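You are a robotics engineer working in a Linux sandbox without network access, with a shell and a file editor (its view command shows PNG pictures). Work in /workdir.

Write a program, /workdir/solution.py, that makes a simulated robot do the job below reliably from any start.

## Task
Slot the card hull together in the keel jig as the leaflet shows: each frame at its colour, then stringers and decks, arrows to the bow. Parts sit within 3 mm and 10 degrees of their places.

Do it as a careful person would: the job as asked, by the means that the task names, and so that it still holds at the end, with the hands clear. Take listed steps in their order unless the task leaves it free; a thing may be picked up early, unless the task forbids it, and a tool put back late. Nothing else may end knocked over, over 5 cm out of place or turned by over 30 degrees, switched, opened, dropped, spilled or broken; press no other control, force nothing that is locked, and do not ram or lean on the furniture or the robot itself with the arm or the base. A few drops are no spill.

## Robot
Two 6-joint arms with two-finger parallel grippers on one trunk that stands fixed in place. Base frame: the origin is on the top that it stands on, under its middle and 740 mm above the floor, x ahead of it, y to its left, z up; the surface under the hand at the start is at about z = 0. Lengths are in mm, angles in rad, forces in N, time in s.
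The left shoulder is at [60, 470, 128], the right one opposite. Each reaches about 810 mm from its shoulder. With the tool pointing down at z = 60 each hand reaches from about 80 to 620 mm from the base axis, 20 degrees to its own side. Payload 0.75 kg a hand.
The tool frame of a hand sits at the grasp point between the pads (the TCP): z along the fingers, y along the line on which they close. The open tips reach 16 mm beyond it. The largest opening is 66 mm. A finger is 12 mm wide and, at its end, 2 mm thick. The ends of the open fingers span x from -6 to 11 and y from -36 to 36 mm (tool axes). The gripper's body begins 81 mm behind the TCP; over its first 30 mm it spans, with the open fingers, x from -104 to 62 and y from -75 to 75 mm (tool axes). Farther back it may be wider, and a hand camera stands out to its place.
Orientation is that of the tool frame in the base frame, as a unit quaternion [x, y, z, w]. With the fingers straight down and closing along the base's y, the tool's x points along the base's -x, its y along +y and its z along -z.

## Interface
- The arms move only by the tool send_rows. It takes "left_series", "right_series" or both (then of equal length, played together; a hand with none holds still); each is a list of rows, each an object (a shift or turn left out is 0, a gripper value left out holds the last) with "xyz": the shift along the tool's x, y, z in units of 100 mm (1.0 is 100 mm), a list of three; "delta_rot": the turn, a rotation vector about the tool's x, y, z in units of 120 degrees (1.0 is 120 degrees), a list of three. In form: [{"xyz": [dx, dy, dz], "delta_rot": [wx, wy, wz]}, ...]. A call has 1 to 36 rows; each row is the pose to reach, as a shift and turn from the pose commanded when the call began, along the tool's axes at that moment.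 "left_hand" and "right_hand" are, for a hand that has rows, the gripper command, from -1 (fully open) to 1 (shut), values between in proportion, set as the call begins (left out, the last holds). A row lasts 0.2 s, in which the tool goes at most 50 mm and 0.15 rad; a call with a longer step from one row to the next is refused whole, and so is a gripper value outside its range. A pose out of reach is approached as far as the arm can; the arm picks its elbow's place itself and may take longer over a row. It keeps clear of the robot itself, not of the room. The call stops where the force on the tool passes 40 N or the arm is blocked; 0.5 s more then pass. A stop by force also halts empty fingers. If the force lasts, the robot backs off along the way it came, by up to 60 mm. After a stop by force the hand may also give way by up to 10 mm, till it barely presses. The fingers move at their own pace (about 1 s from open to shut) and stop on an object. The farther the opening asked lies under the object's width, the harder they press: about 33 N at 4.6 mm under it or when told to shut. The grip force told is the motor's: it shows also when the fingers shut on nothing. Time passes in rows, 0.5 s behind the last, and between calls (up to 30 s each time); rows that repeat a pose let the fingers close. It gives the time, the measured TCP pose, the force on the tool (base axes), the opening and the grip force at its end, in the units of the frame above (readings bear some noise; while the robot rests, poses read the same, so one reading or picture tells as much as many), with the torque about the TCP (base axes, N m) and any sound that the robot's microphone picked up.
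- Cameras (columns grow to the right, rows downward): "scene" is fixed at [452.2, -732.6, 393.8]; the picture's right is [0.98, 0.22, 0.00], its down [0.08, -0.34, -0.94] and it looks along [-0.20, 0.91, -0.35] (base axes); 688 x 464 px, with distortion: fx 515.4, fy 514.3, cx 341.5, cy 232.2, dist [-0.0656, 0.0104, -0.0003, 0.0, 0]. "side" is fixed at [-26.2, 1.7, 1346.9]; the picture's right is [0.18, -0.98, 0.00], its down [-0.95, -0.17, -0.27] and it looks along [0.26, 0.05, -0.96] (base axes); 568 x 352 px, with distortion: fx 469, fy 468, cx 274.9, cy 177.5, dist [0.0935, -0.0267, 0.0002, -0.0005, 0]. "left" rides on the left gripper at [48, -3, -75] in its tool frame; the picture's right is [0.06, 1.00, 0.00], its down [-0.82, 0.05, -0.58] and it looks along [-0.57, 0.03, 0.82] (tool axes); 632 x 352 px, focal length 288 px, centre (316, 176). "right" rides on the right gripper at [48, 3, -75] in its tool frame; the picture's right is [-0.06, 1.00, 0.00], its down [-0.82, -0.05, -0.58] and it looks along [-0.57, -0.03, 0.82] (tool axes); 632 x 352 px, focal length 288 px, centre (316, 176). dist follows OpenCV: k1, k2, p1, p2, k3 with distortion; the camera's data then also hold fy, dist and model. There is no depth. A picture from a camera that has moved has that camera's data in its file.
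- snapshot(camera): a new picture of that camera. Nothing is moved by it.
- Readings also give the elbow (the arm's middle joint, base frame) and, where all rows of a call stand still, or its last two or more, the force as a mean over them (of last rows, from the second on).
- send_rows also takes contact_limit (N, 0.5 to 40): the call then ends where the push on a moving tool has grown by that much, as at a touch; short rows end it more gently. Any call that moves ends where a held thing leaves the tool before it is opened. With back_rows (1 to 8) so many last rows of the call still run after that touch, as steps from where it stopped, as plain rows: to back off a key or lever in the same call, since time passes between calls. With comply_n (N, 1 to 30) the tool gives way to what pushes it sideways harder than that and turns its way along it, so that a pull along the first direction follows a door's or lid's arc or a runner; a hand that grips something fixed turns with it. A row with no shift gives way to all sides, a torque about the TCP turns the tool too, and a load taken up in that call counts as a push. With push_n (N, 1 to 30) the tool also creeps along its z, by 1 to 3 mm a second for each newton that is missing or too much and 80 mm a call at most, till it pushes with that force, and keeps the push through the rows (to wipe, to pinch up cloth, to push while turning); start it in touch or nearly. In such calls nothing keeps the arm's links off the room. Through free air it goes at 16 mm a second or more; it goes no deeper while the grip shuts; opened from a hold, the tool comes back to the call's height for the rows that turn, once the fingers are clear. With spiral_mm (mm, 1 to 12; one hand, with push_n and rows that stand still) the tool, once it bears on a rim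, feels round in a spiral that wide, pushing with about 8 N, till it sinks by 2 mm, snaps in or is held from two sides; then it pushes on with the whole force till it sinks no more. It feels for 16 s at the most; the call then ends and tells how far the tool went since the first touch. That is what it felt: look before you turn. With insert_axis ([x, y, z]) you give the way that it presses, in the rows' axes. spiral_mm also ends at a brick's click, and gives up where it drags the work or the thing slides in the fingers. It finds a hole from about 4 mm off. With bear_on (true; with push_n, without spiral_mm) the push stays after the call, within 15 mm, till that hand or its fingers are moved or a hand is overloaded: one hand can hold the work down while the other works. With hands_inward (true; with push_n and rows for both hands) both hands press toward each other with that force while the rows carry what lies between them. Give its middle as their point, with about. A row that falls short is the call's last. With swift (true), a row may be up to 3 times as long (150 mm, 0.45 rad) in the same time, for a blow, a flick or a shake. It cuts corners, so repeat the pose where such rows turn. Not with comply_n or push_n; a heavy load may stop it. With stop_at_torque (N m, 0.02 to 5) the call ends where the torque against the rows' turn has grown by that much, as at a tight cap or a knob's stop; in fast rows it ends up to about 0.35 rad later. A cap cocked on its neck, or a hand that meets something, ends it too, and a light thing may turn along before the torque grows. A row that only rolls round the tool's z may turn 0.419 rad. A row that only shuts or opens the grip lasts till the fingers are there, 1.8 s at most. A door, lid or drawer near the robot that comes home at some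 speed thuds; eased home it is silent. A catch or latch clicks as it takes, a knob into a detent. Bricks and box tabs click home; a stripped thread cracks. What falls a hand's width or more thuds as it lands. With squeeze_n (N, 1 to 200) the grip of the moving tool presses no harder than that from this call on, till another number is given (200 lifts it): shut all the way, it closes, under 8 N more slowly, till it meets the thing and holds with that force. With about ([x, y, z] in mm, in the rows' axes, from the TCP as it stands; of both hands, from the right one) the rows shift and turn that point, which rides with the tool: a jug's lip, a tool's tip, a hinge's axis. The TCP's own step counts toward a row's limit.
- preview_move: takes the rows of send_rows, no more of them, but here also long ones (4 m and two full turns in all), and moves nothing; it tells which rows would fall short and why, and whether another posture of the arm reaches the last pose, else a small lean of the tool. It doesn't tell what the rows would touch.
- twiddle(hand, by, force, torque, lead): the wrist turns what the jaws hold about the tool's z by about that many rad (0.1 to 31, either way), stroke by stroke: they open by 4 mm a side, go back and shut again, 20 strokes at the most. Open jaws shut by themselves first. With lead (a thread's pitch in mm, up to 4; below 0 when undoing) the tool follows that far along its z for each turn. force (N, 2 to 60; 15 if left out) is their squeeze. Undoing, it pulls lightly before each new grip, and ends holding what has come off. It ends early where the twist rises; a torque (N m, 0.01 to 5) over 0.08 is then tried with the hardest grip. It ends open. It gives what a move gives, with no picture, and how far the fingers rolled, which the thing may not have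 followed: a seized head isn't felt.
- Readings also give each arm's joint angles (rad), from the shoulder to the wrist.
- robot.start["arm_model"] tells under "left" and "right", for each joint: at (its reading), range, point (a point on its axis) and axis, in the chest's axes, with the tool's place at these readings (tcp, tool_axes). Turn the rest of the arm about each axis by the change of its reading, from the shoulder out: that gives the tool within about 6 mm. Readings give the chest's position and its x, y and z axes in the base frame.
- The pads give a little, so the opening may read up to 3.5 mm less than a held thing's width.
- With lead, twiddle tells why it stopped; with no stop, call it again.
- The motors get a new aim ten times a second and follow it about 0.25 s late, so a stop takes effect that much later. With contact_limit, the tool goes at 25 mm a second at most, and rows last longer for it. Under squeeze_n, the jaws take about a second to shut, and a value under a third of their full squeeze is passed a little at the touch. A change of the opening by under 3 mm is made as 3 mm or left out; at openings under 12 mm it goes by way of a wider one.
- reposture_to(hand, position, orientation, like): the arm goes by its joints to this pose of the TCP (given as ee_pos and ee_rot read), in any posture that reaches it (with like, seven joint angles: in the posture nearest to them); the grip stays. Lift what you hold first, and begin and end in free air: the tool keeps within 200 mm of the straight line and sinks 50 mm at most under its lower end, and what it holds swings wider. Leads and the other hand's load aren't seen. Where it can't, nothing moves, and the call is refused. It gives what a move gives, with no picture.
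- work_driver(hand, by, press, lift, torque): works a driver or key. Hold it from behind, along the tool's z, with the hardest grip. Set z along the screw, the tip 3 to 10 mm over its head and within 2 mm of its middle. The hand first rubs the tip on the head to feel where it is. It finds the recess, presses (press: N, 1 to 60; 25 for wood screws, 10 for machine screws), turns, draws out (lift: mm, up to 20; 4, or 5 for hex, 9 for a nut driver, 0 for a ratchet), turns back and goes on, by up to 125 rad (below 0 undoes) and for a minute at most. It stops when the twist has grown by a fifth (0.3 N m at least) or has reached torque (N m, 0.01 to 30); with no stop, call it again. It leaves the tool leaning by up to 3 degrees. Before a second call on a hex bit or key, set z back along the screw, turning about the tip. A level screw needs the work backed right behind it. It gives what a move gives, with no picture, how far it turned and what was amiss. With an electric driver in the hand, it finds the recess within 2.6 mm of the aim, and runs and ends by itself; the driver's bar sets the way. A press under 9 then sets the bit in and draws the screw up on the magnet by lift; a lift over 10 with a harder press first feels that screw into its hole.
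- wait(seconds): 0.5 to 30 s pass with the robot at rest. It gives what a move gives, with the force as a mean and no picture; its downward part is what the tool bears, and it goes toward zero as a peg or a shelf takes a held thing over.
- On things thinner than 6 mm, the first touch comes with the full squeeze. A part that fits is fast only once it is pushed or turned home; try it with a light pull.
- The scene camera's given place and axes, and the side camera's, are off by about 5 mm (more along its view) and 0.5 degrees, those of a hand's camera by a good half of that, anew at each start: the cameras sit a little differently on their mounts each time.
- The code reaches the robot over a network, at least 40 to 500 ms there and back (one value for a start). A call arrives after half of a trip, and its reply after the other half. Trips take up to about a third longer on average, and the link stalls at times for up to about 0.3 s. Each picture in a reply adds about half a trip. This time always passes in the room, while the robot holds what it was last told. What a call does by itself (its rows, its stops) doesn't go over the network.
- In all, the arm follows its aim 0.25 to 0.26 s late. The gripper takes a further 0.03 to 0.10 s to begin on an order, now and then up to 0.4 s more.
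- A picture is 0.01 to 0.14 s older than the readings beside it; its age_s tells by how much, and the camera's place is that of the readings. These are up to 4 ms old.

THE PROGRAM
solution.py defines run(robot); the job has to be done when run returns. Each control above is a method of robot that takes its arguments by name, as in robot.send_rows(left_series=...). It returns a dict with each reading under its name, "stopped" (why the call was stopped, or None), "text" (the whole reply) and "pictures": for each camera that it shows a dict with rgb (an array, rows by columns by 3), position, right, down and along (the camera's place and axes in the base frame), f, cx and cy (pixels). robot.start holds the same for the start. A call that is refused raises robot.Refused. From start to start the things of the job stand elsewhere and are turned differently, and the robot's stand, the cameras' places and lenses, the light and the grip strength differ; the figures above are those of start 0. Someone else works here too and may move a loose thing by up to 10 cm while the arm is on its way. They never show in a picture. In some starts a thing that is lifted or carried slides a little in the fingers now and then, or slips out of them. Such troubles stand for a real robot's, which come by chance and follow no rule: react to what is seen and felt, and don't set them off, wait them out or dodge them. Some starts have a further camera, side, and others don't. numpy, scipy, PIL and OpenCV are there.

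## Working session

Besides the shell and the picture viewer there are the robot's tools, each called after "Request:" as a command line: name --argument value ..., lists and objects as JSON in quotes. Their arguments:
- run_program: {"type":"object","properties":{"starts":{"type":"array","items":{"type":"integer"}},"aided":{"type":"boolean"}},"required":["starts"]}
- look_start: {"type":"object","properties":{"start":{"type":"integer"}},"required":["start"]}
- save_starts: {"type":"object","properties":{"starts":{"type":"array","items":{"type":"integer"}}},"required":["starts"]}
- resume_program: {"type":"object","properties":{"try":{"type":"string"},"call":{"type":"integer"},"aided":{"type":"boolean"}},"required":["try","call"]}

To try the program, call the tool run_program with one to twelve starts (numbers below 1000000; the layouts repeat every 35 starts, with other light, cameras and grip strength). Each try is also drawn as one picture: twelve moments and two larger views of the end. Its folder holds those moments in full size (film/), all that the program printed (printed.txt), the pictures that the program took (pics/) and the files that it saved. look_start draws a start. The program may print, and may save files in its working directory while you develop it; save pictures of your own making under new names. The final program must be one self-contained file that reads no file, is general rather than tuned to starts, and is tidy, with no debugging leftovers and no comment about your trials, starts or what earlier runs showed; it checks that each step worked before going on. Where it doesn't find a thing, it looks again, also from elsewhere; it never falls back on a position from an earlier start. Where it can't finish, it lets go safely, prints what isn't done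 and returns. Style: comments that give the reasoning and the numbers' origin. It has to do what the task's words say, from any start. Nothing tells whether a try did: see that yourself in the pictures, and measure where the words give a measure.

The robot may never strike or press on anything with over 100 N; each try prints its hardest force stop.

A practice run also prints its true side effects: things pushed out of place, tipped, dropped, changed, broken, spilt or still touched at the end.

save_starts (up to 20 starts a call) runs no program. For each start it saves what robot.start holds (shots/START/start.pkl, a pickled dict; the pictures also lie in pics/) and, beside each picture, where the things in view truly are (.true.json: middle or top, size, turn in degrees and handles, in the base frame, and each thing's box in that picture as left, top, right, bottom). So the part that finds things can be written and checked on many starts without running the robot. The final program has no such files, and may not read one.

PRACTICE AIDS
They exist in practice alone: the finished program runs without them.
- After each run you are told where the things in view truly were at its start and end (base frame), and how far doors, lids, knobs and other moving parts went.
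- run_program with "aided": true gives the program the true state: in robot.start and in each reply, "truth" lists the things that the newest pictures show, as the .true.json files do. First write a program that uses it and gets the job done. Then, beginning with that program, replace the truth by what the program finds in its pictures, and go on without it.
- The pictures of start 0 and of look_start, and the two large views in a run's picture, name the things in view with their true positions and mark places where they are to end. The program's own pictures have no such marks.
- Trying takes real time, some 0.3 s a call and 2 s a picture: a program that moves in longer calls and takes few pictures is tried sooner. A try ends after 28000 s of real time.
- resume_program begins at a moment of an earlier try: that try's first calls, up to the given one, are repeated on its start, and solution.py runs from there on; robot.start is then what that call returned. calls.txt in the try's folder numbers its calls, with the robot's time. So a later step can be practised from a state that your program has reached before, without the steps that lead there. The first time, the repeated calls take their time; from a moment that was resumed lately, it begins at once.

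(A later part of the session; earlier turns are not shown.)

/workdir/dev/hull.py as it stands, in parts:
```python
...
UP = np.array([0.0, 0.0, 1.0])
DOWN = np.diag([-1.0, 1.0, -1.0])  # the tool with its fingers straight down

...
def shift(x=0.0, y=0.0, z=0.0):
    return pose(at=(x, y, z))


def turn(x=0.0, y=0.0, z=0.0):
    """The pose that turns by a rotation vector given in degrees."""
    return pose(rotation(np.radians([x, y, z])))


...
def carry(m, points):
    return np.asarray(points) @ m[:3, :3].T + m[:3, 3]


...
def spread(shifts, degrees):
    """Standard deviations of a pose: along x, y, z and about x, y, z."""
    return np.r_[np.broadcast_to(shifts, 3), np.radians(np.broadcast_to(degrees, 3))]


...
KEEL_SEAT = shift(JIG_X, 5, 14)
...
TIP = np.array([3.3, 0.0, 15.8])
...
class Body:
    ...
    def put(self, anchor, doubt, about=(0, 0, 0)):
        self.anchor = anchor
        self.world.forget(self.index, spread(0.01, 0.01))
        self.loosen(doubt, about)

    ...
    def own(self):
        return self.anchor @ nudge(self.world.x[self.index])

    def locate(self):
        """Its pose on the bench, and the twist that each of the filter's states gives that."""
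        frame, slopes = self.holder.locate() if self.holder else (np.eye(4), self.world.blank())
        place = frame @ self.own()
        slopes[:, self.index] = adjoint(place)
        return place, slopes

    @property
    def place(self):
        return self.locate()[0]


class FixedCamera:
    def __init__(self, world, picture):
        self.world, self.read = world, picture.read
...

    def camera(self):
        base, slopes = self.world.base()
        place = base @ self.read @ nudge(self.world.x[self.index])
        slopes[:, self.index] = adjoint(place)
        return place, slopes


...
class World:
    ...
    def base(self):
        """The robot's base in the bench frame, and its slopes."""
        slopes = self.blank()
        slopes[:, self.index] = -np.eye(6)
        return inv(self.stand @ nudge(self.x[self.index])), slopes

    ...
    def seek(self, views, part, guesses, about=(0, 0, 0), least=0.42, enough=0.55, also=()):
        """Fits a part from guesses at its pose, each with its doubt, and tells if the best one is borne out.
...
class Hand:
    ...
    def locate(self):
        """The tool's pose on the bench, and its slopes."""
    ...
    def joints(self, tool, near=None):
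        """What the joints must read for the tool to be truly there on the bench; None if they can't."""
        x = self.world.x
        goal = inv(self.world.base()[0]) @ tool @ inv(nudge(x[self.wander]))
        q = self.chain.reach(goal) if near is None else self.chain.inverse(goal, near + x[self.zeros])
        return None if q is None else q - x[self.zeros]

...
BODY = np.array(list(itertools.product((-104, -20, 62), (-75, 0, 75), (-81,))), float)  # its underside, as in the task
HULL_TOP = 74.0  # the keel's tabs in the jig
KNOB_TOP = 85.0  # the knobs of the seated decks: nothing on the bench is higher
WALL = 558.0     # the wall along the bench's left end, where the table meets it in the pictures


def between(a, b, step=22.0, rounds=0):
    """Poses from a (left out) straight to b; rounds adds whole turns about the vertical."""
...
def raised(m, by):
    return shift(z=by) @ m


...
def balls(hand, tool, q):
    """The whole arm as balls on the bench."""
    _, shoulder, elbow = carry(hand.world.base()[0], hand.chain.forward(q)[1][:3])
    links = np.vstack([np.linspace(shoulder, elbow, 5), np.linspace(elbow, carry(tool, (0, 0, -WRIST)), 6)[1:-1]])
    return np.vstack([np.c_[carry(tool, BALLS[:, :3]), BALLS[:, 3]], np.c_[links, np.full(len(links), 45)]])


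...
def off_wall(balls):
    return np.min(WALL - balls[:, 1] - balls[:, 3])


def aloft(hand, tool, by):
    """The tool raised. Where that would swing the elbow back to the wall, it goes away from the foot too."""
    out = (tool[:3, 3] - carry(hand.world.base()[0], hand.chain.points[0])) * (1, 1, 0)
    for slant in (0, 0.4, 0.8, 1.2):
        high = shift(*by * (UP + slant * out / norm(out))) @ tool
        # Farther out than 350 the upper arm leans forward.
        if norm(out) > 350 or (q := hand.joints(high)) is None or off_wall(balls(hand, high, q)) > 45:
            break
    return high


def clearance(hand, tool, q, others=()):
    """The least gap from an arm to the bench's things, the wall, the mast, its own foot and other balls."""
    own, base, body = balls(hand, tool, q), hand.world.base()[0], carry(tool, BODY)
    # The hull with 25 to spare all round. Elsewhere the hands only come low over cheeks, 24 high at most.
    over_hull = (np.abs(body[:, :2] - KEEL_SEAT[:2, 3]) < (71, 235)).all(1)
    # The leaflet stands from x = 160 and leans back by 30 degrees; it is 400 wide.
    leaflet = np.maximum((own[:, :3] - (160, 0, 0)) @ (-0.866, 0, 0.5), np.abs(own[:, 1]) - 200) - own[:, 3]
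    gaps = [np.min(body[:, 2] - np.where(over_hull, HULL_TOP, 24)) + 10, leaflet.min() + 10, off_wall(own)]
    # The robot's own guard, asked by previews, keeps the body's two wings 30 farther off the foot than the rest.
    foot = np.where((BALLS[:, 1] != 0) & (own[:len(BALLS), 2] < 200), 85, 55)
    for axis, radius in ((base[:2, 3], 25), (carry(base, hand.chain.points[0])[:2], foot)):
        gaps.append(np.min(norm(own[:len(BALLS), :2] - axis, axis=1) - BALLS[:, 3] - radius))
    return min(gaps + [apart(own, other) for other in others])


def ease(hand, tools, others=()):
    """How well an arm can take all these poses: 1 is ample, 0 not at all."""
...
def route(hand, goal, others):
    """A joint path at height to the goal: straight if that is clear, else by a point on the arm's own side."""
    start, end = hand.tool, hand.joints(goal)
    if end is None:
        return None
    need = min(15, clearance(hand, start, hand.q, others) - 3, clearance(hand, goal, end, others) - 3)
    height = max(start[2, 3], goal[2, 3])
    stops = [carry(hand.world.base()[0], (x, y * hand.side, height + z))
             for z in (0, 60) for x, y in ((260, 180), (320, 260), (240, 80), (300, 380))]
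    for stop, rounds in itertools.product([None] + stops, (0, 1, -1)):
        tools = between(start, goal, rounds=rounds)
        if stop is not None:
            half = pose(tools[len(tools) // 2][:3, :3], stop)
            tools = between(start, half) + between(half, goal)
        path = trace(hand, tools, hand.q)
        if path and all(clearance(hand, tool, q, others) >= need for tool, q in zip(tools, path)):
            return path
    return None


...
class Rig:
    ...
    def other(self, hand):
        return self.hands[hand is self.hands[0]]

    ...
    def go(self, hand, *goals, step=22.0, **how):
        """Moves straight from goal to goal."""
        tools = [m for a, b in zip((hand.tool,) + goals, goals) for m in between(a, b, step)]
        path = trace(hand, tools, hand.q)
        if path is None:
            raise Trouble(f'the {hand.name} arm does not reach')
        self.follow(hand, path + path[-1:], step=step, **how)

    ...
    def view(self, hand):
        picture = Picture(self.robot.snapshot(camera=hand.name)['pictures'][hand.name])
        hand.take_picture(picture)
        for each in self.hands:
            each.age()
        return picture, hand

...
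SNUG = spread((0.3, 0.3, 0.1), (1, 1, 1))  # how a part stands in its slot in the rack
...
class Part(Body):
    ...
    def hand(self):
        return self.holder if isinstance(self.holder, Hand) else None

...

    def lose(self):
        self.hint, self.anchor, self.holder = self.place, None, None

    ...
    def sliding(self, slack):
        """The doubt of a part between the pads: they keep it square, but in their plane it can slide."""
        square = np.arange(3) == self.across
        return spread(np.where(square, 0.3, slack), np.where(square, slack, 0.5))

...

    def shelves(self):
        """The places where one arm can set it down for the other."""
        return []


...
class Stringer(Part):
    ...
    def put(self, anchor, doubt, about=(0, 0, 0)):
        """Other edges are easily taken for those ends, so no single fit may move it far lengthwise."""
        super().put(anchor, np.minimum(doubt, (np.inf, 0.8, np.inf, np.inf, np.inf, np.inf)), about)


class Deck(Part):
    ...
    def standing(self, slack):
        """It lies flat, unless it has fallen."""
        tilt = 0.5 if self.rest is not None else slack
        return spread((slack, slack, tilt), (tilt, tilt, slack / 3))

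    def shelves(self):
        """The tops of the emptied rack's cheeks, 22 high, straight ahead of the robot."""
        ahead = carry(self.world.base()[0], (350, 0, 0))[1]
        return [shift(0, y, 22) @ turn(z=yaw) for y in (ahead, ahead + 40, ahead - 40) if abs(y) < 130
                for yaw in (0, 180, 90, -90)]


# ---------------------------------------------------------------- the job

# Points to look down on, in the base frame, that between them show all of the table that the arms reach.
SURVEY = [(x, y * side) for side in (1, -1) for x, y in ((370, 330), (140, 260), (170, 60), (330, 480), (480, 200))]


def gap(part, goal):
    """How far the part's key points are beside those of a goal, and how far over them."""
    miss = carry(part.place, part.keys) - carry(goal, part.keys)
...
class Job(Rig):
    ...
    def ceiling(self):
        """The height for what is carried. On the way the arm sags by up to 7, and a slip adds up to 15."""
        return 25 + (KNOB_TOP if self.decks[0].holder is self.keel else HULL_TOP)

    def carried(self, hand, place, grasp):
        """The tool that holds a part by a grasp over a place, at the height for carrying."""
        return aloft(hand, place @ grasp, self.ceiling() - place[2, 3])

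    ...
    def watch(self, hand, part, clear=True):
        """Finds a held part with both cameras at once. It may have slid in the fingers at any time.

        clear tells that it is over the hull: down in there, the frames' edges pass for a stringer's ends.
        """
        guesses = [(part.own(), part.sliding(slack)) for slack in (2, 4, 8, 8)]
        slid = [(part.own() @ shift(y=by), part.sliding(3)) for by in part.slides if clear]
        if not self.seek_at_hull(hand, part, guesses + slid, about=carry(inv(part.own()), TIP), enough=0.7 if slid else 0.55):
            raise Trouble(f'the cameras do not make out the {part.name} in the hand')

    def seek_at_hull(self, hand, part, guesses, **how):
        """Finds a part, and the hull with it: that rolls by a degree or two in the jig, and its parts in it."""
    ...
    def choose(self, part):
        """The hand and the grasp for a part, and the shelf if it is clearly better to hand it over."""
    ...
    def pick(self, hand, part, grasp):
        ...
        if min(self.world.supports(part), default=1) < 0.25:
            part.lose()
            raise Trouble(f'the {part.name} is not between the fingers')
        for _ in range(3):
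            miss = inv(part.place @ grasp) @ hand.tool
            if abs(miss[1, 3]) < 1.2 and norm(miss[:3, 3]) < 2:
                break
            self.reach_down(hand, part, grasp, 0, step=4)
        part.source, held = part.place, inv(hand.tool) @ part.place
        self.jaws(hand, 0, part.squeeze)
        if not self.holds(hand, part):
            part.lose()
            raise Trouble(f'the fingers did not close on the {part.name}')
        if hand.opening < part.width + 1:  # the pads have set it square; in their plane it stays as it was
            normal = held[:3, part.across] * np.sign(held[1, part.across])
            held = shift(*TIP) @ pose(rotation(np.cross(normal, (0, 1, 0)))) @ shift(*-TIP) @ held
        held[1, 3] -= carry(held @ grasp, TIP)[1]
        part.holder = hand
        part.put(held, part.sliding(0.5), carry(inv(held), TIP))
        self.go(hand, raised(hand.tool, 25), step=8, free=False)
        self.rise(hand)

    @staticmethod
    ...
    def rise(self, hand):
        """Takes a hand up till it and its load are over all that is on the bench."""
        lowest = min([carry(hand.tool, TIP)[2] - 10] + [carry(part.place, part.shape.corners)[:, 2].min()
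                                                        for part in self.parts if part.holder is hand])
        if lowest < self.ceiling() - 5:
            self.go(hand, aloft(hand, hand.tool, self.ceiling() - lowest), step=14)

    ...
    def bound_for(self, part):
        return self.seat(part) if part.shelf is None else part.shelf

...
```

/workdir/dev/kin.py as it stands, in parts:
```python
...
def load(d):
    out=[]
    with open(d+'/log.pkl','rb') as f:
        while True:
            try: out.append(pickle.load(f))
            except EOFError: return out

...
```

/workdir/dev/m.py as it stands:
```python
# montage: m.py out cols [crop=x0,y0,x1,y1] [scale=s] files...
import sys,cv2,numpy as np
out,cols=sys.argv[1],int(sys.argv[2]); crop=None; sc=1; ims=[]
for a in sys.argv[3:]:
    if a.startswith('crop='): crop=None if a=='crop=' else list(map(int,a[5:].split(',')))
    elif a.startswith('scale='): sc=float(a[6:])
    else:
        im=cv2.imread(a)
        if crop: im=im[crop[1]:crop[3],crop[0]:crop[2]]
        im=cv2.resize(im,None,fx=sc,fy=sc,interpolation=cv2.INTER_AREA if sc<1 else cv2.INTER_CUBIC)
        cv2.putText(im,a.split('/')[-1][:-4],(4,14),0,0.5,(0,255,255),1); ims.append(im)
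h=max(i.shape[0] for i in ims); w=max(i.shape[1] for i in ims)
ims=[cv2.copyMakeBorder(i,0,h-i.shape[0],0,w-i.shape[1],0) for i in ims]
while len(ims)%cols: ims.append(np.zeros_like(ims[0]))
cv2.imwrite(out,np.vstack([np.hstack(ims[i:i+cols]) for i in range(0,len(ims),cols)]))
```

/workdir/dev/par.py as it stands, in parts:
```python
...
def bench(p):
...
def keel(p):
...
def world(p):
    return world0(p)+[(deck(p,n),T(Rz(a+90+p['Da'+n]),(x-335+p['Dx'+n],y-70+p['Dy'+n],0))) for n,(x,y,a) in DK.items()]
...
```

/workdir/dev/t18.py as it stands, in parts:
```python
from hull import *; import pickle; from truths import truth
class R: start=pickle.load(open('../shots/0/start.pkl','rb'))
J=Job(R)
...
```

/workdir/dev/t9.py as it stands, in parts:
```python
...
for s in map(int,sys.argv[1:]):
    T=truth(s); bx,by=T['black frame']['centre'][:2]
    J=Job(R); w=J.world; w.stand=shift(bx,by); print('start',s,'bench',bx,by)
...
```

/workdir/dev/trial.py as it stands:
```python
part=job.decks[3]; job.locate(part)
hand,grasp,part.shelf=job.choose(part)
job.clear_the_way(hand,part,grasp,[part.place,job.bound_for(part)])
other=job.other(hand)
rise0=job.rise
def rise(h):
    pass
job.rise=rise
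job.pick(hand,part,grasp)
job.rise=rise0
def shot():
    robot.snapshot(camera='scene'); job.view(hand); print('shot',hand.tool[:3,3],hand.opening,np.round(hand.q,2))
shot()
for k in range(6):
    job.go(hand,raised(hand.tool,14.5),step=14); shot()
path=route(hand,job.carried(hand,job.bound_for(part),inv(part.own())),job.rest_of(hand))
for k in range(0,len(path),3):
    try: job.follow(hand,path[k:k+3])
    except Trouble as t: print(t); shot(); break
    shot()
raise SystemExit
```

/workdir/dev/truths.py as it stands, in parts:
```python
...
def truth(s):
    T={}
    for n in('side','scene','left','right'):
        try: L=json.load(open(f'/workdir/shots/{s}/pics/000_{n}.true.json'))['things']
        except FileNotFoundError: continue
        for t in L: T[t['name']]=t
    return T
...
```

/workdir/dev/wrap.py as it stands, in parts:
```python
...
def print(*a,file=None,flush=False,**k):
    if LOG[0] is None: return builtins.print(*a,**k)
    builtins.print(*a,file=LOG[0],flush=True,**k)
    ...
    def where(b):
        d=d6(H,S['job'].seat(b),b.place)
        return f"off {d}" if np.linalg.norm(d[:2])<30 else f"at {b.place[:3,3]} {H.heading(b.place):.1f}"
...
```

```bash
cd /workdir && rm dev/trial.py && python3 - <<'E'
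import re
def sub(f,a,b):
    s=open(f).read(); assert s.count(a)==1,(f,a,s.count(a)); open(f,'w').write(s.replace(a,b))
sub('src/e_hand.py','''    def camera(self):
        tool, slopes = self.locate()''','''    @property
    def foot(self):
        """Where the arm's first axis stands on the bench."""
        return carry(self.world.base()[0], self.chain.points[0])

    def camera(self):
        tool, slopes = self.locate()''')
sub('src/f_room.py','''WALL = 558.0     # the wall along the bench's left end, where the table meets it in the pictures
''','''WALL = 558.0     # the wall along the bench's left end, where the table meets it in the pictures
FOOT = 105.0     # measured with a deck's corner: this far from its axis, an arm's foot stops what rises past 32
''')
sub('src/f_room.py','''def aloft(hand, tool, by):''','''def off_foot(hand, points):
    return norm((points - hand.foot)[:, :2], axis=1).min() - FOOT


def over_hull(points, spare):
    """Which points are over or under the hull, with some mm to spare. It is 92 wide and 420 long."""
    return (np.abs(points[:, :2] - KEEL_SEAT[:2, 3]) < np.add((46, 210), spare)).all(1)


def aloft(hand, tool, by):''')
sub('src/f_room.py','''    out = (tool[:3, 3] - carry(hand.world.base()[0], hand.chain.points[0])) * (1, 1, 0)''','''    out = (tool[:3, 3] - hand.foot) * (1, 1, 0)''')
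sub('src/f_room.py','''    # The hull with 25 to spare all round. Elsewhere the hands only come low over cheeks, 24 high at most.
    over_hull = (np.abs(body[:, :2] - KEEL_SEAT[:2, 3]) < (71, 235)).all(1)
''','''    # Beside the hull the hands only come low over cheeks, 24 high at most.
    under = np.where(over_hull(body, 25), HULL_TOP, 24)
''')
sub('src/f_room.py','''    gaps = [np.min(body[:, 2] - np.where(over_hull, HULL_TOP, 24)) + 10, leaflet.min() + 10, off_wall(own)]
''','''    gaps = [np.min(body[:, 2] - under) + 10, leaflet.min() + 10, off_wall(own)]
''')
sub('src/f_room.py','''(carry(base, hand.chain.points[0])[:2], foot)):''','''(hand.foot[:2], foot)):''')
sub('src/f_room.py','''    own, base, body = balls(hand, tool, q), hand.world.base()[0], carry(tool, BODY)''','''    own, body = balls(hand, tool, q), carry(tool, BODY)''')
sub('src/f_room.py','''((base[:2, 3], 25),''','''((hand.world.base()[0][:2, 3], 25),''')
sub('src/f_room.py','''        if path and all(clearance(hand, tool, q, others) >= need for tool, q in zip(tools, path)):
            return path
''','''        if path and all(clearance(hand, tool, q, others) >= need for tool, q in zip(tools, path)):
            if all(off_foot(hand, carry(tool, load)) > 3 for tool in tools for load in loads):
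                return path
''')
sub('src/f_room.py','''    height = max(start[2, 3], goal[2, 3])
''','''    loads = [carry(part.own(), part.shape.corners) for part in hand.world.parts if part.holder is hand]
    height = max(start[2, 3], goal[2, 3])
''')
sub('src/i_parts.py','''    def shelves(self):
        """The places where one arm can set it down for the other."""
        return []
''','''    def slips(self):
        """The poses in the hand from which it is sought, each with its doubt: first as it was."""
        return [(self.own(), self.sliding(slack)) for slack in (2, 4, 8, 8)]

    def way_out(self):
        """The shift after which nothing overhangs it."""
        return np.eye(4)

    def shelves(self):
        """The places where one arm can set it down for the other."""
        return []
''')
sub('src/i_parts.py','''        return spread((slack, slack, tilt), (tilt, tilt, slack / 3))
''','''        return spread((slack, slack, tilt), (tilt, tilt, slack / 3))

    def slips(self):
        """A light touch at its rim swings it round the line between the pads."""
        swings = [shift(*TIP) @ turn(y=by) @ shift(*-TIP) for by in (12, -12, 24, -24, 36, -36)]
        return super().slips() + [(swing @ self.own(), self.sliding(4)) for swing in swings]

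    def way_out(self):
        """It can lie under the hull's side, or at an arm's foot; 15 more leaves it room to turn there."""
        outline = carry(self.place, self.shape.faces[0])
        rim = np.linspace(outline, np.roll(outline, 1, 0), 6).reshape(-1, 3)
        for by in sorted(itertools.product(range(-60, 61, 4), range(-60, 61, 4), [0]), key=norm):
            if not (over_hull(rim + by, 5) & (rim[:, 2] < 30)).any():
                if all(off_foot(hand, rim + by) > 15 for hand in self.world.hands):
                    return shift(*by)
        return np.eye(4)
''')
sub('src/j_job.py','''        guesses = [(part.own(), part.sliding(slack)) for slack in (2, 4, 8, 8)]
        slid = [(part.own() @ shift(y=by), part.sliding(3)) for by in part.slides if clear]
        if not self.seek_at_hull(hand, part, guesses + slid, about=carry(inv(part.own()), TIP), enough=0.7 if slid else 0.55):
''','''        slid = [(part.own() @ shift(y=by), part.sliding(3)) for by in part.slides if clear]
        if not self.seek_at_hull(hand, part, part.slips() + slid, about=part.pinch, enough=0.7 if slid else 0.55):
''')
sub('src/i_parts.py','''    def lose(self):''','''    @property
    def pinch(self):
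        """Its point between the fingertips, while it is held."""
        return carry(inv(self.own()), TIP)

    def lose(self):''')
sub('src/j_job.py','''        part.source, held = part.place, inv(hand.tool) @ part.place
''','''        aside = part.way_out()
        part.source, held = aside @ part.place, inv(hand.tool) @ part.place
''')
sub('src/j_job.py','''        self.go(hand, raised(hand.tool, 25), step=8, free=False)
        self.rise(hand)
''','''        lifted = raised(hand.tool, 23)  # over the knobs of loose decks, and still under the foot's 32
        self.go(hand, lifted, aside @ lifted, step=8, free=False)
        self.rise(hand)
        if part in self.decks:  # the other parts show their own hand's camera only an edge
            self.world.seek([self.view(hand)], part, part.slips(), about=part.pinch, least=0.55, enough=0.6)
            self.rise(hand)
''')
E
./build.sh; cd dev; cat > t19.py <<'E'
# way out and route for each deck in each layout
from hull import *; import pickle,time,sys; from truths import truth
np.set_printoptions(suppress=True,linewidth=220,precision=1)
class R: start=pickle.load(open('../shots/0/start.pkl','rb'))
for s in map(int,sys.argv[1:]):
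    T=truth(s); bx,by=T['black frame']['centre'][:2]
    J=Job(R); w=J.world; w.stand=shift(bx,by); J.keel.put(KEEL_SEAT,SNUG); J.decks[0].holder=J.keel; J.decks[0].put(J.decks[0].seat,SNUG)
    for p in J.decks:
        t=T[p.name]; p.holder=None; p.put(shift(t['centre'][0]-bx,t['centre'][1]-by)@turn(z=t['yaw']+90),SNUG)
        t0=time.time(); a=p.way_out(); t1=time.time()-t0; near=min(norm((p.place[:3,3]-h.foot)[:2]) for h in J.hands)<230
        if near or norm(a[:3,3]):
            h,g,p.shelf=J.choose(p); tool=raised(a@p.place@g,23); tool=aloft(h,tool,J.ceiling()-23)
            h.q=h.joints(tool); p.holder=h; p.put(inv(g),SNUG)
            goal=J.carried(h,J.bound_for(p),g); path=route(h,goal,[])
            tools=between(h.tool,goal); m=min(off_foot(h,carry(t@inv(g),p.shape.corners)) for t in tools)
            print(s,p.name,a[:2,3],f'{t1:.2f}s',h.name,'ease',round(ease(h,[tool]),2),'route',path and len(path),'straight',len(tools),f'gap {m:.0f}',flush=True)
        p.holder=J.keel; p.put(p.seat,SNUG)
E
python3 t19.py $(seq 0 34)
```

```text
0 stern deck [0. 0.] 0.00s left ease 1.0 route 31 straight 31 gap 43
1 stern deck [0. 0.] 0.00s left ease 1.0 route 14 straight 14 gap 146
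2 stern deck [ 0. 12.] 0.00s left ease 0.87 route 49 straight 15 gap 140
3 middle deck [0. 0.] 0.00s right ease 1.0 route 29 straight 29 gap 65
3 stern deck [0. 0.] 0.00s left ease 1.0 route 22 straight 22 gap 124
4 stern deck [-8.  0.] 0.00s left ease 1.0 route 25 straight 25 gap 102
5 stern deck [-40. -16.] 0.01s left ease 1.0 route 18 straight 18 gap 92
6 stern deck [0. 0.] 0.00s left ease 0.88 route 14 straight 14 gap 105
7 bow deck [  0. -12.] 0.00s right ease 1.0 route 10 straight 10 gap 243
7 stern deck [16. -8.] 0.01s left ease 0.92 route 19 straight 19 gap 32
8 middle deck [0. 0.] 0.00s right ease 1.0 route 29 straight 29 gap 76
9 middle deck [0. 0.] 0.00s right ease 1.0 route 29 straight 29 gap 93
9 stern deck [0. 0.] 0.00s left ease 1.0 route 29 straight 29 gap 100
10 middle deck [0. 0.] 0.00s right ease 1.0 route 24 straight 24 gap 47
10 stern deck [  0. -16.] 0.01s left ease 0.88 route 21 straight 21 gap 68
11 stern deck [24. 20.] 0.01s left ease 1.0 route 24 straight 24 gap 29
13 fore deck [0. 0.] 0.00s left ease 1.0 route 14 straight 14 gap 51
13 middle deck [0. 0.] 0.00s right ease 1.0 route 14 straight 14 gap 70
13 stern deck [-12.   0.] 0.00s left ease 0.73 route 24 straight 24 gap 191
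14 middle deck [0. 0.] 0.01s right ease 0.96 route 27 straight 27 gap 46
14 stern deck [0. 0.] 0.00s left ease 0.89 route 28 straight 28 gap 99
15 stern deck [0. 0.] 0.00s left ease 1.0 route 18 straight 18 gap 98
17 stern deck [0. 0.] 0.00s left ease 1.0 route 25 straight 25 gap 113
18 middle deck [0. 0.] 0.00s right ease 1.0 route 12 straight 12 gap 69
18 stern deck [ 8. -8.] 0.00s left ease 1.0 route 17 straight 17 gap 104
19 middle deck [0. 0.] 0.00s right ease 1.0 route 13 straight 13 gap 80
20 stern deck [0. 0.] 0.00s left ease 0.94 route 19 straight 19 gap 118
21 stern deck [0. 0.] 0.00s left ease 1.0 route 32 straight 32 gap 95
22 stern deck [32. 16.] 0.01s left ease 1.0 route 26 straight 26 gap 12
24 stern deck [  0. -16.] 0.00s left ease 1.0 route 36 straight 28 gap 89
25 middle deck [0. 0.] 0.00s right ease 1.0 route 14 straight 14 gap 79
27 middle deck [-16.   0.] 0.00s right ease 1.0 route 25 straight 25 gap 210
27 stern deck [0. 0.] 0.00s left ease 1.0 route 27 straight 27 gap 75
28 fore deck [8. 0.] 0.00s left ease 1.0 route 15 straight 15 gap 15
28 stern deck [0. 0.] 0.00s left ease 1.0 route 16 straight 16 gap 71
29 middle deck [0. 0.] 0.00s right ease 1.0 route 23 straight 23 gap 79
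29 stern deck [0. 0.] 0.00s left ease 0.92 route 16 straight 16 gap 106
30 stern deck [0. 0.] 0.00s left ease 1.0 route 30 straight 30 gap 84
31 stern deck [0. 0.] 0.00s left ease 1.0 route 32 straight 32 gap 56
32 middle deck [0. 0.] 0.00s right ease 1.0 route 14 straight 14 gap 52
32 stern deck [  8. -12.] 0.00s left ease 0.87 route 31 straight 31 gap 62
```

```bash
cd /workdir && python3 - <<'E'
def sub(f,a,b):
    s=open(f).read(); assert s.count(a)==1,(f,a,s.count(a)); open(f,'w').write(s.replace(a,b))
sub('src/f_room.py','''    """Which points are over or under the hull, with some mm to spare. It is 92 wide and 420 long."""
    return (np.abs(points[:, :2] - KEEL_SEAT[:2, 3]) < np.add((46, 210), spare)).all(1)
''','''    """Which points are over or under the hull, with some mm to spare. It is 92 by 420 and tapers to the bow."""
    x, y = (points[:, :2] - KEEL_SEAT[:2, 3]).T
    return (np.abs(x) < np.minimum(46, (250 - y) / 4) + spare) & (np.abs(y) < 210 + spare)
''')
E
./build.sh; cd dev; python3 t19.py 2 4 5 7 10 11 13 18 22 24 27 28 32 | grep -v "\[0. 0.\]"; cd ..; n=$(grep -n "RECOVER \[c554" runs/020_start1212/log.txt | head -1 | cut -d: -f1); sed -n "$n,\$p" runs/020_start1212/log.txt | grep -v " miss \[" | awk '/SEEK FAILED|->|spot|^[A-Z]/' | cut -c1-120 | uniq | head -150 | paste - - - | cut -c1-260
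```

```text
5 stern deck [ -4. -12.] 0.00s left ease 1.0 route 17 straight 17 gap 41
7 bow deck [  0. -12.] 0.00s right ease 1.0 route 10 straight 10 gap 243
7 stern deck [16. -8.] 0.01s left ease 0.92 route 19 straight 19 gap 32
10 stern deck [  0. -16.] 0.01s left ease 0.88 route 21 straight 21 gap 68
11 stern deck [ 4. -8.] 0.01s left ease 1.0 route 24 straight 24 gap 33
13 stern deck [-12.   0.] 0.00s left ease 0.73 route 24 straight 24 gap 191
18 stern deck [ 8. -8.] 0.00s left ease 1.0 route 17 straight 17 gap 104
22 stern deck [32. 16.] 0.01s left ease 1.0 route 26 straight 26 gap 12
24 stern deck [  0. -16.] 0.01s left ease 1.0 route 36 straight 28 gap 89
27 middle deck [-16.   0.] 0.00s right ease 1.0 route 25 straight 25 gap 210
28 fore deck [8. 0.] 0.00s left ease 1.0 route 15 straight 15 gap 15
32 stern deck [  8. -12.] 0.01s left ease 0.99 route 31 straight 31 gap 62
RECOVER [c554] stern deck	FIT_IN [c556] stern deck	LOCATE [c556] stern deck
INSPECT [c556] stern deck	      spot stern deck 0.04 [-33.3  71.9   0. ] -147	      spot stern deck 0.47 [-37.3  56.   22. ] -148
      spot stern deck 0.52 [-63.4   4.1  78. ] -51	      SEEK FAILED stern deck	      spot stern deck 0.02 [-209.   -44.4    0. ] 164
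      spot stern deck 0.34 [-27.4  20.4  22. ] -43	      spot stern deck 0.40 [-61.2  44.9  78. ] -52	      ->  at [-30.7  21.6  25.3] -42.4
      spot stern deck 0.01 [-62.7  10.9   0. ] 135	      spot stern deck 0.43 [-32.7  36.7  22. ] -141	      spot stern deck 0.34 [-49.5  31.4  78. ] -40
      SEEK FAILED stern deck	      spot stern deck 0.18 [-389.7  -75.     0. ] 79	      spot stern deck 0.21 [-4.4 70.5 22. ] 140
      spot stern deck 0.34 [-73.7  10.6  78. ] -83	      SEEK FAILED stern deck	      spot stern deck 0.10 [-387.2  -77.     0. ] 52
      spot stern deck 0.10 [  7.3 -24.4  22. ] 78	      spot stern deck 0.27 [-71.5 -15.   78. ] -138	      SEEK FAILED stern deck
      spot stern deck 0.23 [  30.7 -475.7    0. ] -174	      spot stern deck 0.30 [   7.3 -479.1   22. ] -174	      spot stern deck 0.32 [ -54.9 -458.8   78. ] -174
      SEEK FAILED stern deck	      spot stern deck 0.23 [  23.  -480.4    0. ] 13	      spot stern deck 0.23 [  17.3 -476.    22. ] 8
      spot stern deck 0.19 [   7.1 -445.1   78. ] 172	      SEEK FAILED stern deck	      spot stern deck 0.15 [-368.1  -85.     0. ] -29
      spot stern deck 0.30 [-1.9 55.2 22. ] -94	      spot stern deck 0.17 [-36.  117.8  78. ] -141	      SEEK FAILED stern deck
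      spot stern deck 0.26 [  26.4 -478.9    0. ] 18	      spot stern deck 0.24 [  20.9 -486.9   22. ] -8	      spot stern deck 0.22 [ 207.6 -261.2   78. ] 115
      SEEK FAILED stern deck	      spot stern deck 0.05 [-23.   29.3   0. ] -116	      spot stern deck 0.07 [-63.6  38.3  22. ] 137
      spot stern deck 0.15 [164.4 162.3  78. ] 13	      SEEK FAILED stern deck	      spot stern deck 0.05 [ 59.6 481.9   0. ] 180
      spot stern deck 0.12 [ 6.8 63.8 22. ] -37	      spot stern deck 0.19 [149.  185.5  78. ] 77	      SEEK FAILED stern deck
      spot stern deck 0.13 [-145.4 -423.3    0. ] -17	      spot stern deck 0.12 [-142.5 -431.6   22. ] -11	      spot stern deck 0.21 [ -17.9 -507.1   78. ] -28
      SEEK FAILED stern deck	      spot stern deck 0.07 [175.  549.6   0. ] -93	      spot stern deck 0.07 [202.6 521.5  22. ] -5
      spot stern deck 0.07 [105.  519.1  78. ] -107	      SEEK FAILED stern deck	      spot stern deck 0.00
      spot stern deck 0.02 [-220.1 -154.2   22. ] 168	      spot stern deck 0.12 [-134.8 -139.    78. ] 8	      SEEK FAILED stern deck
      spot stern deck 0.00	      spot stern deck 0.18 [ 0.9 32.2 22. ] 52	      spot stern deck 0.27 [-114.9   22.9   78. ] 96
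      SEEK FAILED stern deck	      spot stern deck 0.04 [-170.2 -474.2    0. ] -126	      spot stern deck 0.00
      spot stern deck 0.04 [-193.9 -233.5   78. ] -16	      SEEK FAILED stern deck	      spot stern deck 0.07 [ 319.4 -219.8    0. ] -71
      spot stern deck 0.14 [ 175.8 -236.7   22. ] 166	      spot stern deck 0.24 [ 174.5 -208.8   78. ] 90	      SEEK FAILED stern deck
      spot stern deck 0.15 [-430.1  261.8    0. ] -64	      spot stern deck 0.15 [-419.1  247.    22. ] -59	      spot stern deck 0.02 [-209.8  217.3   78. ] -13
      SEEK FAILED stern deck	      spot stern deck 0.22 [  31.6 -482.5    0. ] -13	      spot stern deck 0.29 [  14.7 -490.8   22. ] -175
      spot stern deck 0.20 [  19.8 -476.8   78. ] 98	      SEEK FAILED stern deck	      spot stern deck 0.10 [189.3 242.4   0. ] 74
      spot stern deck 0.09 [138.7 185.3  22. ] -16	      spot stern deck 0.21 [155.6 168.2  78. ] 89	      SEEK FAILED stern deck
      spot stern deck 0.09 [ 20.1 407.8   0. ] -6	      spot stern deck 0.07 [ 10.7 393.9  22. ] -5	      spot stern deck 0.06 [  2.9 321.4  78. ] -98
      SEEK FAILED stern deck	      spot stern deck 0.27 [  29.7 -494.1    0. ] 5	      spot stern deck 0.27 [  12.1 -502.7   22. ] 11
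      spot stern deck 0.00	      SEEK FAILED stern deck	      spot stern deck 0.09 [-47.5 536.2   0. ] -91
      spot stern deck 0.07 [-42.2 517.1  22. ] -157	      spot stern deck 0.08 [-48.6 478.   78. ] -62	      SEEK FAILED stern deck
TROUBLE the stern deck is nowhere to be seen	RECOVER [c606] stern deck	FIT_IN [c606] stern deck
LOCATE [c606] stern deck	      spot stern deck 0.11 [ 78.3 541.4   0. ] -86	      spot stern deck 0.09 [ 61.  518.8  22. ] -102
      spot stern deck 0.08 [ 80.3 460.1  78. ] 111	      SEEK FAILED stern deck	      spot stern deck 0.27 [-479.4  259.6    0. ] 35
      spot stern deck 0.23 [-471.9  252.1   22. ] 67	      spot stern deck 0.16 [-434.6  234.8   78. ] 41	      SEEK FAILED stern deck
      spot stern deck 0.12 [-377.4  -79.9    0. ] 6	      spot stern deck 0.10 [-391.8  -66.4   22. ] -96	      spot stern deck 0.22 [-69.1 -14.1  78. ] 160
      SEEK FAILED stern deck	      spot stern deck 0.06 [274.  551.5   0. ] -174	      spot stern deck 0.07 [177.9 539.2  22. ] -93
      spot stern deck 0.06 [119.5 503.2  78. ] 168	      SEEK FAILED stern deck	      spot stern deck 0.03 [215.5 240.9   0. ] 161
      spot stern deck 0.33 [-24.2  25.   22. ] 60	      spot stern deck 0.19 [159.2 186.3  78. ] -12	      SEEK FAILED stern deck
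      spot stern deck 0.26 [  28.4 -487.8    0. ] 2	      spot stern deck 0.20 [ 293.7 -252.7   22. ] 180	      spot stern deck 0.22 [ 142.1 -222.    78. ] -178
      SEEK FAILED stern deck	      spot stern deck 0.10 [-487.5 -167.4    0. ] -19	      spot stern deck 0.06 [-459.7 -178.9   22. ] -161
      spot stern deck 0.10 [-142.8 -164.9   78. ] -20	      SEEK FAILED stern deck	      spot stern deck 0.17 [-377.7  -73.6    0. ] 24
      spot stern deck 0.35 [-15.1  59.8  22. ] -39	      spot stern deck 0.48 [-78.    1.9  78. ] -49	      SEEK FAILED stern deck
INSPECT [c622] stern deck	      spot stern deck -0.02 [-120.5  201.6    0. ] -9	      spot stern deck 0.27 [-3.8  8.4 22. ] -74
      spot stern deck 0.28 [-119.2   29.5   78. ] -2	      SEEK FAILED stern deck	      spot stern deck -0.06 [-147.2 -215.2    0. ] 61
      spot stern deck 0.30 [-7.6 37.  22. ] -15	      spot stern deck 0.45 [-74.5  26.7  78. ] -35	      SEEK FAILED stern deck
      spot stern deck -0.06 [ 1.9 52.3  0. ] -99	      spot stern deck 0.42 [-24.   30.2  22. ] -29	      spot stern deck 0.37 [-58.7  32.2  78. ] -35
      SEEK FAILED stern deck	      spot stern deck 0.24 [  27.4 -496.2    0. ] -175	      spot stern deck 0.28 [  20.3 -495.5   22. ] 180
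      spot stern deck 0.02 [  60.1 -319.2   78. ] 141	      SEEK FAILED stern deck	      spot stern deck 0.11 [ 313.7 -231.1    0. ] -89
```

```bash
cd /workdir && n=$(grep -n "RECOVER \[c554" runs/020_start1212/log.txt | head -1 | cut -d: -f1); sed -n "$n,+60p" runs/020_start1212/log.txt | grep "see " | cut -c1-150 | sed -n '1,45p' | awk '{print $2, $(NF-20), $0}' | cut -c1-170 | grep -E " 0\.[5-9][0-9]/[0-9]+ by"; n=$(grep -n "^PICK" runs/020_start1212/log.txt | tail -1 | cut -d: -f1);  sed -n "$((n-14)),+32p" runs/020_start1212/log.txt | cut -c1-200 | grep -v "stern 0\.[0-4]"
```

```text
      spot stern deck 0.47 [-41.   20.7  78. ] 10
      see 268l 0.72/531 0.1s (0.0 0.0) | stern 0.82/133 by [-2.2 -7.7  7.9 -9.4  4.9 -2.5] at [-46.4  31.8  51. ] -46.4
      ->  at [-46.4  31.8  51. ] -46.4
      arrow [[0.87, -0.03]]
PICK [c664] left stern deck  grasp [ 0.  10.   8.5] z [0.0, -0.34, -0.94]
  1133.1 c666 l 41 to [-27.6  41.1 123.5] miss [ 1.6 -0.2 -1.9  0.4 -0.1  0.1] open 65.9 grip 0.0 F [-18.  13.  -3.]
      see 269l 0.74/512 0.1s (1.3 0.1) | stern 0.82/112 by [ 0.3 -2.5  0.2 -1.7  0.3  0.2] at [-47.7  29.9  52. ] -46.0
      arrow [[None, -0.02]]
  1134.9 c668 l  4 to [-28.6  39.7  94. ] miss [ 0.5  0.6 -2.3  0.3 -0.1  0.1] open 42.2 grip 0.1 F [ 2. -1.  5.]
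      see 270l 0.73/461 0.1s (0.3 0.1) | stern 0.82/143 by [-0.1  0.3  0.6  0.1 -0.1 -0. ] at [-47.3  30.3  52.5] -46.1
      arrow [[None, -0.03]]
  1136.8 c670 l  4 to [-28.2  40.   69.5] miss [ 0.3  1.1 -1.2  0.  -0.3 -0. ] open 41.8 grip 0.0 F [ 3. -3.  7.]
      see 271l 0.72/339 0.1s (0.2 0.2)
  1139.0 c672 l  6 to [-28.2  40.   68.3] miss [ 0.6  1.2  0.1 -0.1 -0.2 -0. ] open 22.9 grip 13.1 F [-10.   9.   0.]
  1140.8 c673 l  5 to [-27.5  41.2  93.4] miss [ 0.2 -0.5 -2.2  0.3  0.3 -0. ] open 22.9 grip 13.0 F [-1.  0. -9.]
  1142.6 c674 l  6 to [-27.3  40.6 157.4] miss [ 0.8 -0.  -1.9  0.2  0.1 -0.1] open 22.9 grip 12.8 F [-1.  0. -8.]
  1145.5 c675 l 11 to [-116. -142.  133.] miss [-1.7 -0.3  2.5 -0.1  0.   0.1] open 22.9 grip 13.3 F [-10.  23.  -6.]
  1148.6 c676 r 11 to [-113.1 -312.1  182.4] miss [-0.1  0.6  1.1 -0.2 -0.6  0.1] open 65.9 grip 0.1 F [10.  7.  2.]
      see 272r 273l 0.66/610 0.76/120 0.2s (1.3 0.1) (1.0 0.1) | hull [-0.3 -0.6 -0.2  0.3] | stern 0.75/82 0.65/185 by [ 0.3  0.2  0.   0.6 -0.2  0.3] off [ 0.4 -1.7 46.7  0.4  1.4  0.3]
      ->  off [ 0.4 -1.7 46.7  0.4  1.4  0.3]
SET_IN [c678] left stern deck
  1151.8 c679 l  7 to [-118.1 -141.9  101.8] miss [ 0.   0.9 -1.   0.1  0.   0.1] open 22.9 grip 12.7 F [ 11. -23.   1.]
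      see 274r 275l 0.66/591 0.72/199 0.2s (0.3 0.1) (0.3 0.1) | hull [-0.3 -0.6 -0.2  0. ] | stern 0.76/84 0.71/187 by [ 0.   0.1 -0.1  0.1  0.1  0.1] off [ 0.1 -0.  12.3  0.1  0.6  0.1]awk: cmd. line:1: (FILENAME=- FNR=1) fatal: attempt to access field -14
```

```bash
cd /workdir && n=$(grep -n "RECOVER \[c554" runs/020_start1212/log.txt | head -1 | cut -d: -f1); sed -n "$n,\$p" runs/020_start1212/log.txt | grep "see " | grep -E "stern 0\.(5[5-9]|[6-9][0-9])/" | cut -c1-170 | head -20; python3 dev/m.py v/a.png 2 scale=.6 runs/020_start1212/ov/22[2-4]_*.jpg runs/020_start1212/ov/268_left.jpg
```

```text
      see 220l 0.69/540 0.1s (0.1 0.0) | stern 0.67/35 by [ -3.2  -1.4   3.3 -16.   12.9   0.4] at [-30.7  21.6  25.3] -42.4
      see 233l 0.72/400 0.1s (0.1 0.0) | stern 0.56/44 by [ -1.7   0.4   5.3 -14.9  16.9   1. ] at [-14.2  31.9  27.3] -37.2
      see 267l 0.73/279 0.1s (0.2 0.0) | stern 0.60/79 by [ -0.4 -10.3  19.6 -10.7  12.3  -0.3] at [-41.9  35.9  41.6] -44.4
      see 268l 0.72/531 0.1s (0.0 0.0) | stern 0.82/133 by [-2.2 -7.7  7.9 -9.4  4.9 -2.5] at [-46.4  31.8  51. ] -46.4
      see 269l 0.74/512 0.1s (1.3 0.1) | stern 0.82/112 by [ 0.3 -2.5  0.2 -1.7  0.3  0.2] at [-47.7  29.9  52. ] -46.0
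      see 270l 0.73/461 0.1s (0.3 0.1) | stern 0.82/143 by [-0.1  0.3  0.6  0.1 -0.1 -0. ] at [-47.3  30.3  52.5] -46.1
      see 272r 273l 0.66/610 0.76/120 0.2s (1.3 0.1) (1.0 0.1) | hull [-0.3 -0.6 -0.2  0.3] | stern 0.75/82 0.65/185 by [ 0.3  0.2  0.   0.6 -0.2  0.3] off [ 0.4 -1.7 46.
      see 274r 275l 0.66/591 0.72/199 0.2s (0.3 0.1) (0.3 0.1) | hull [-0.3 -0.6 -0.2  0. ] | stern 0.76/84 0.71/187 by [ 0.   0.1 -0.1  0.1  0.1  0.1] off [ 0.1 -0.  12.
      see 276r 277l 0.66/578 0.74/235 0.2s (0.2 0.0) (0.2 0.0) | hull [-0.3 -0.7 -0.2 -0.4] | stern 0.78/77 0.74/171 by [-0.  -0.1 -0.  -0.1  0.1 -0. ] off [-0.5 -0.7 -0.
      see 278r 279l 0.66/587 0.75/204 0.2s (0.2 0.0) (0.5 0.1) | hull [-0.2 -0.8 -0.2 -0.1] | stern 0.80/82 0.79/113 by [ 0.5  0.3 -0.1  0.1 -0.6 -0.3] off [ 0.1 -0.5 -0.
      see 280l 281r 0.73/412 0.63/445 0.3s (0.0 0.0) (0.0 0.0) | hull [-0.1 -0.7 -0.1 -0.3] | stern 0.78/138 by [ 0.1  0.  -0.1  0.4  0.   0.4] off [ 0.3 -0.4 -0.1  0.6  
```

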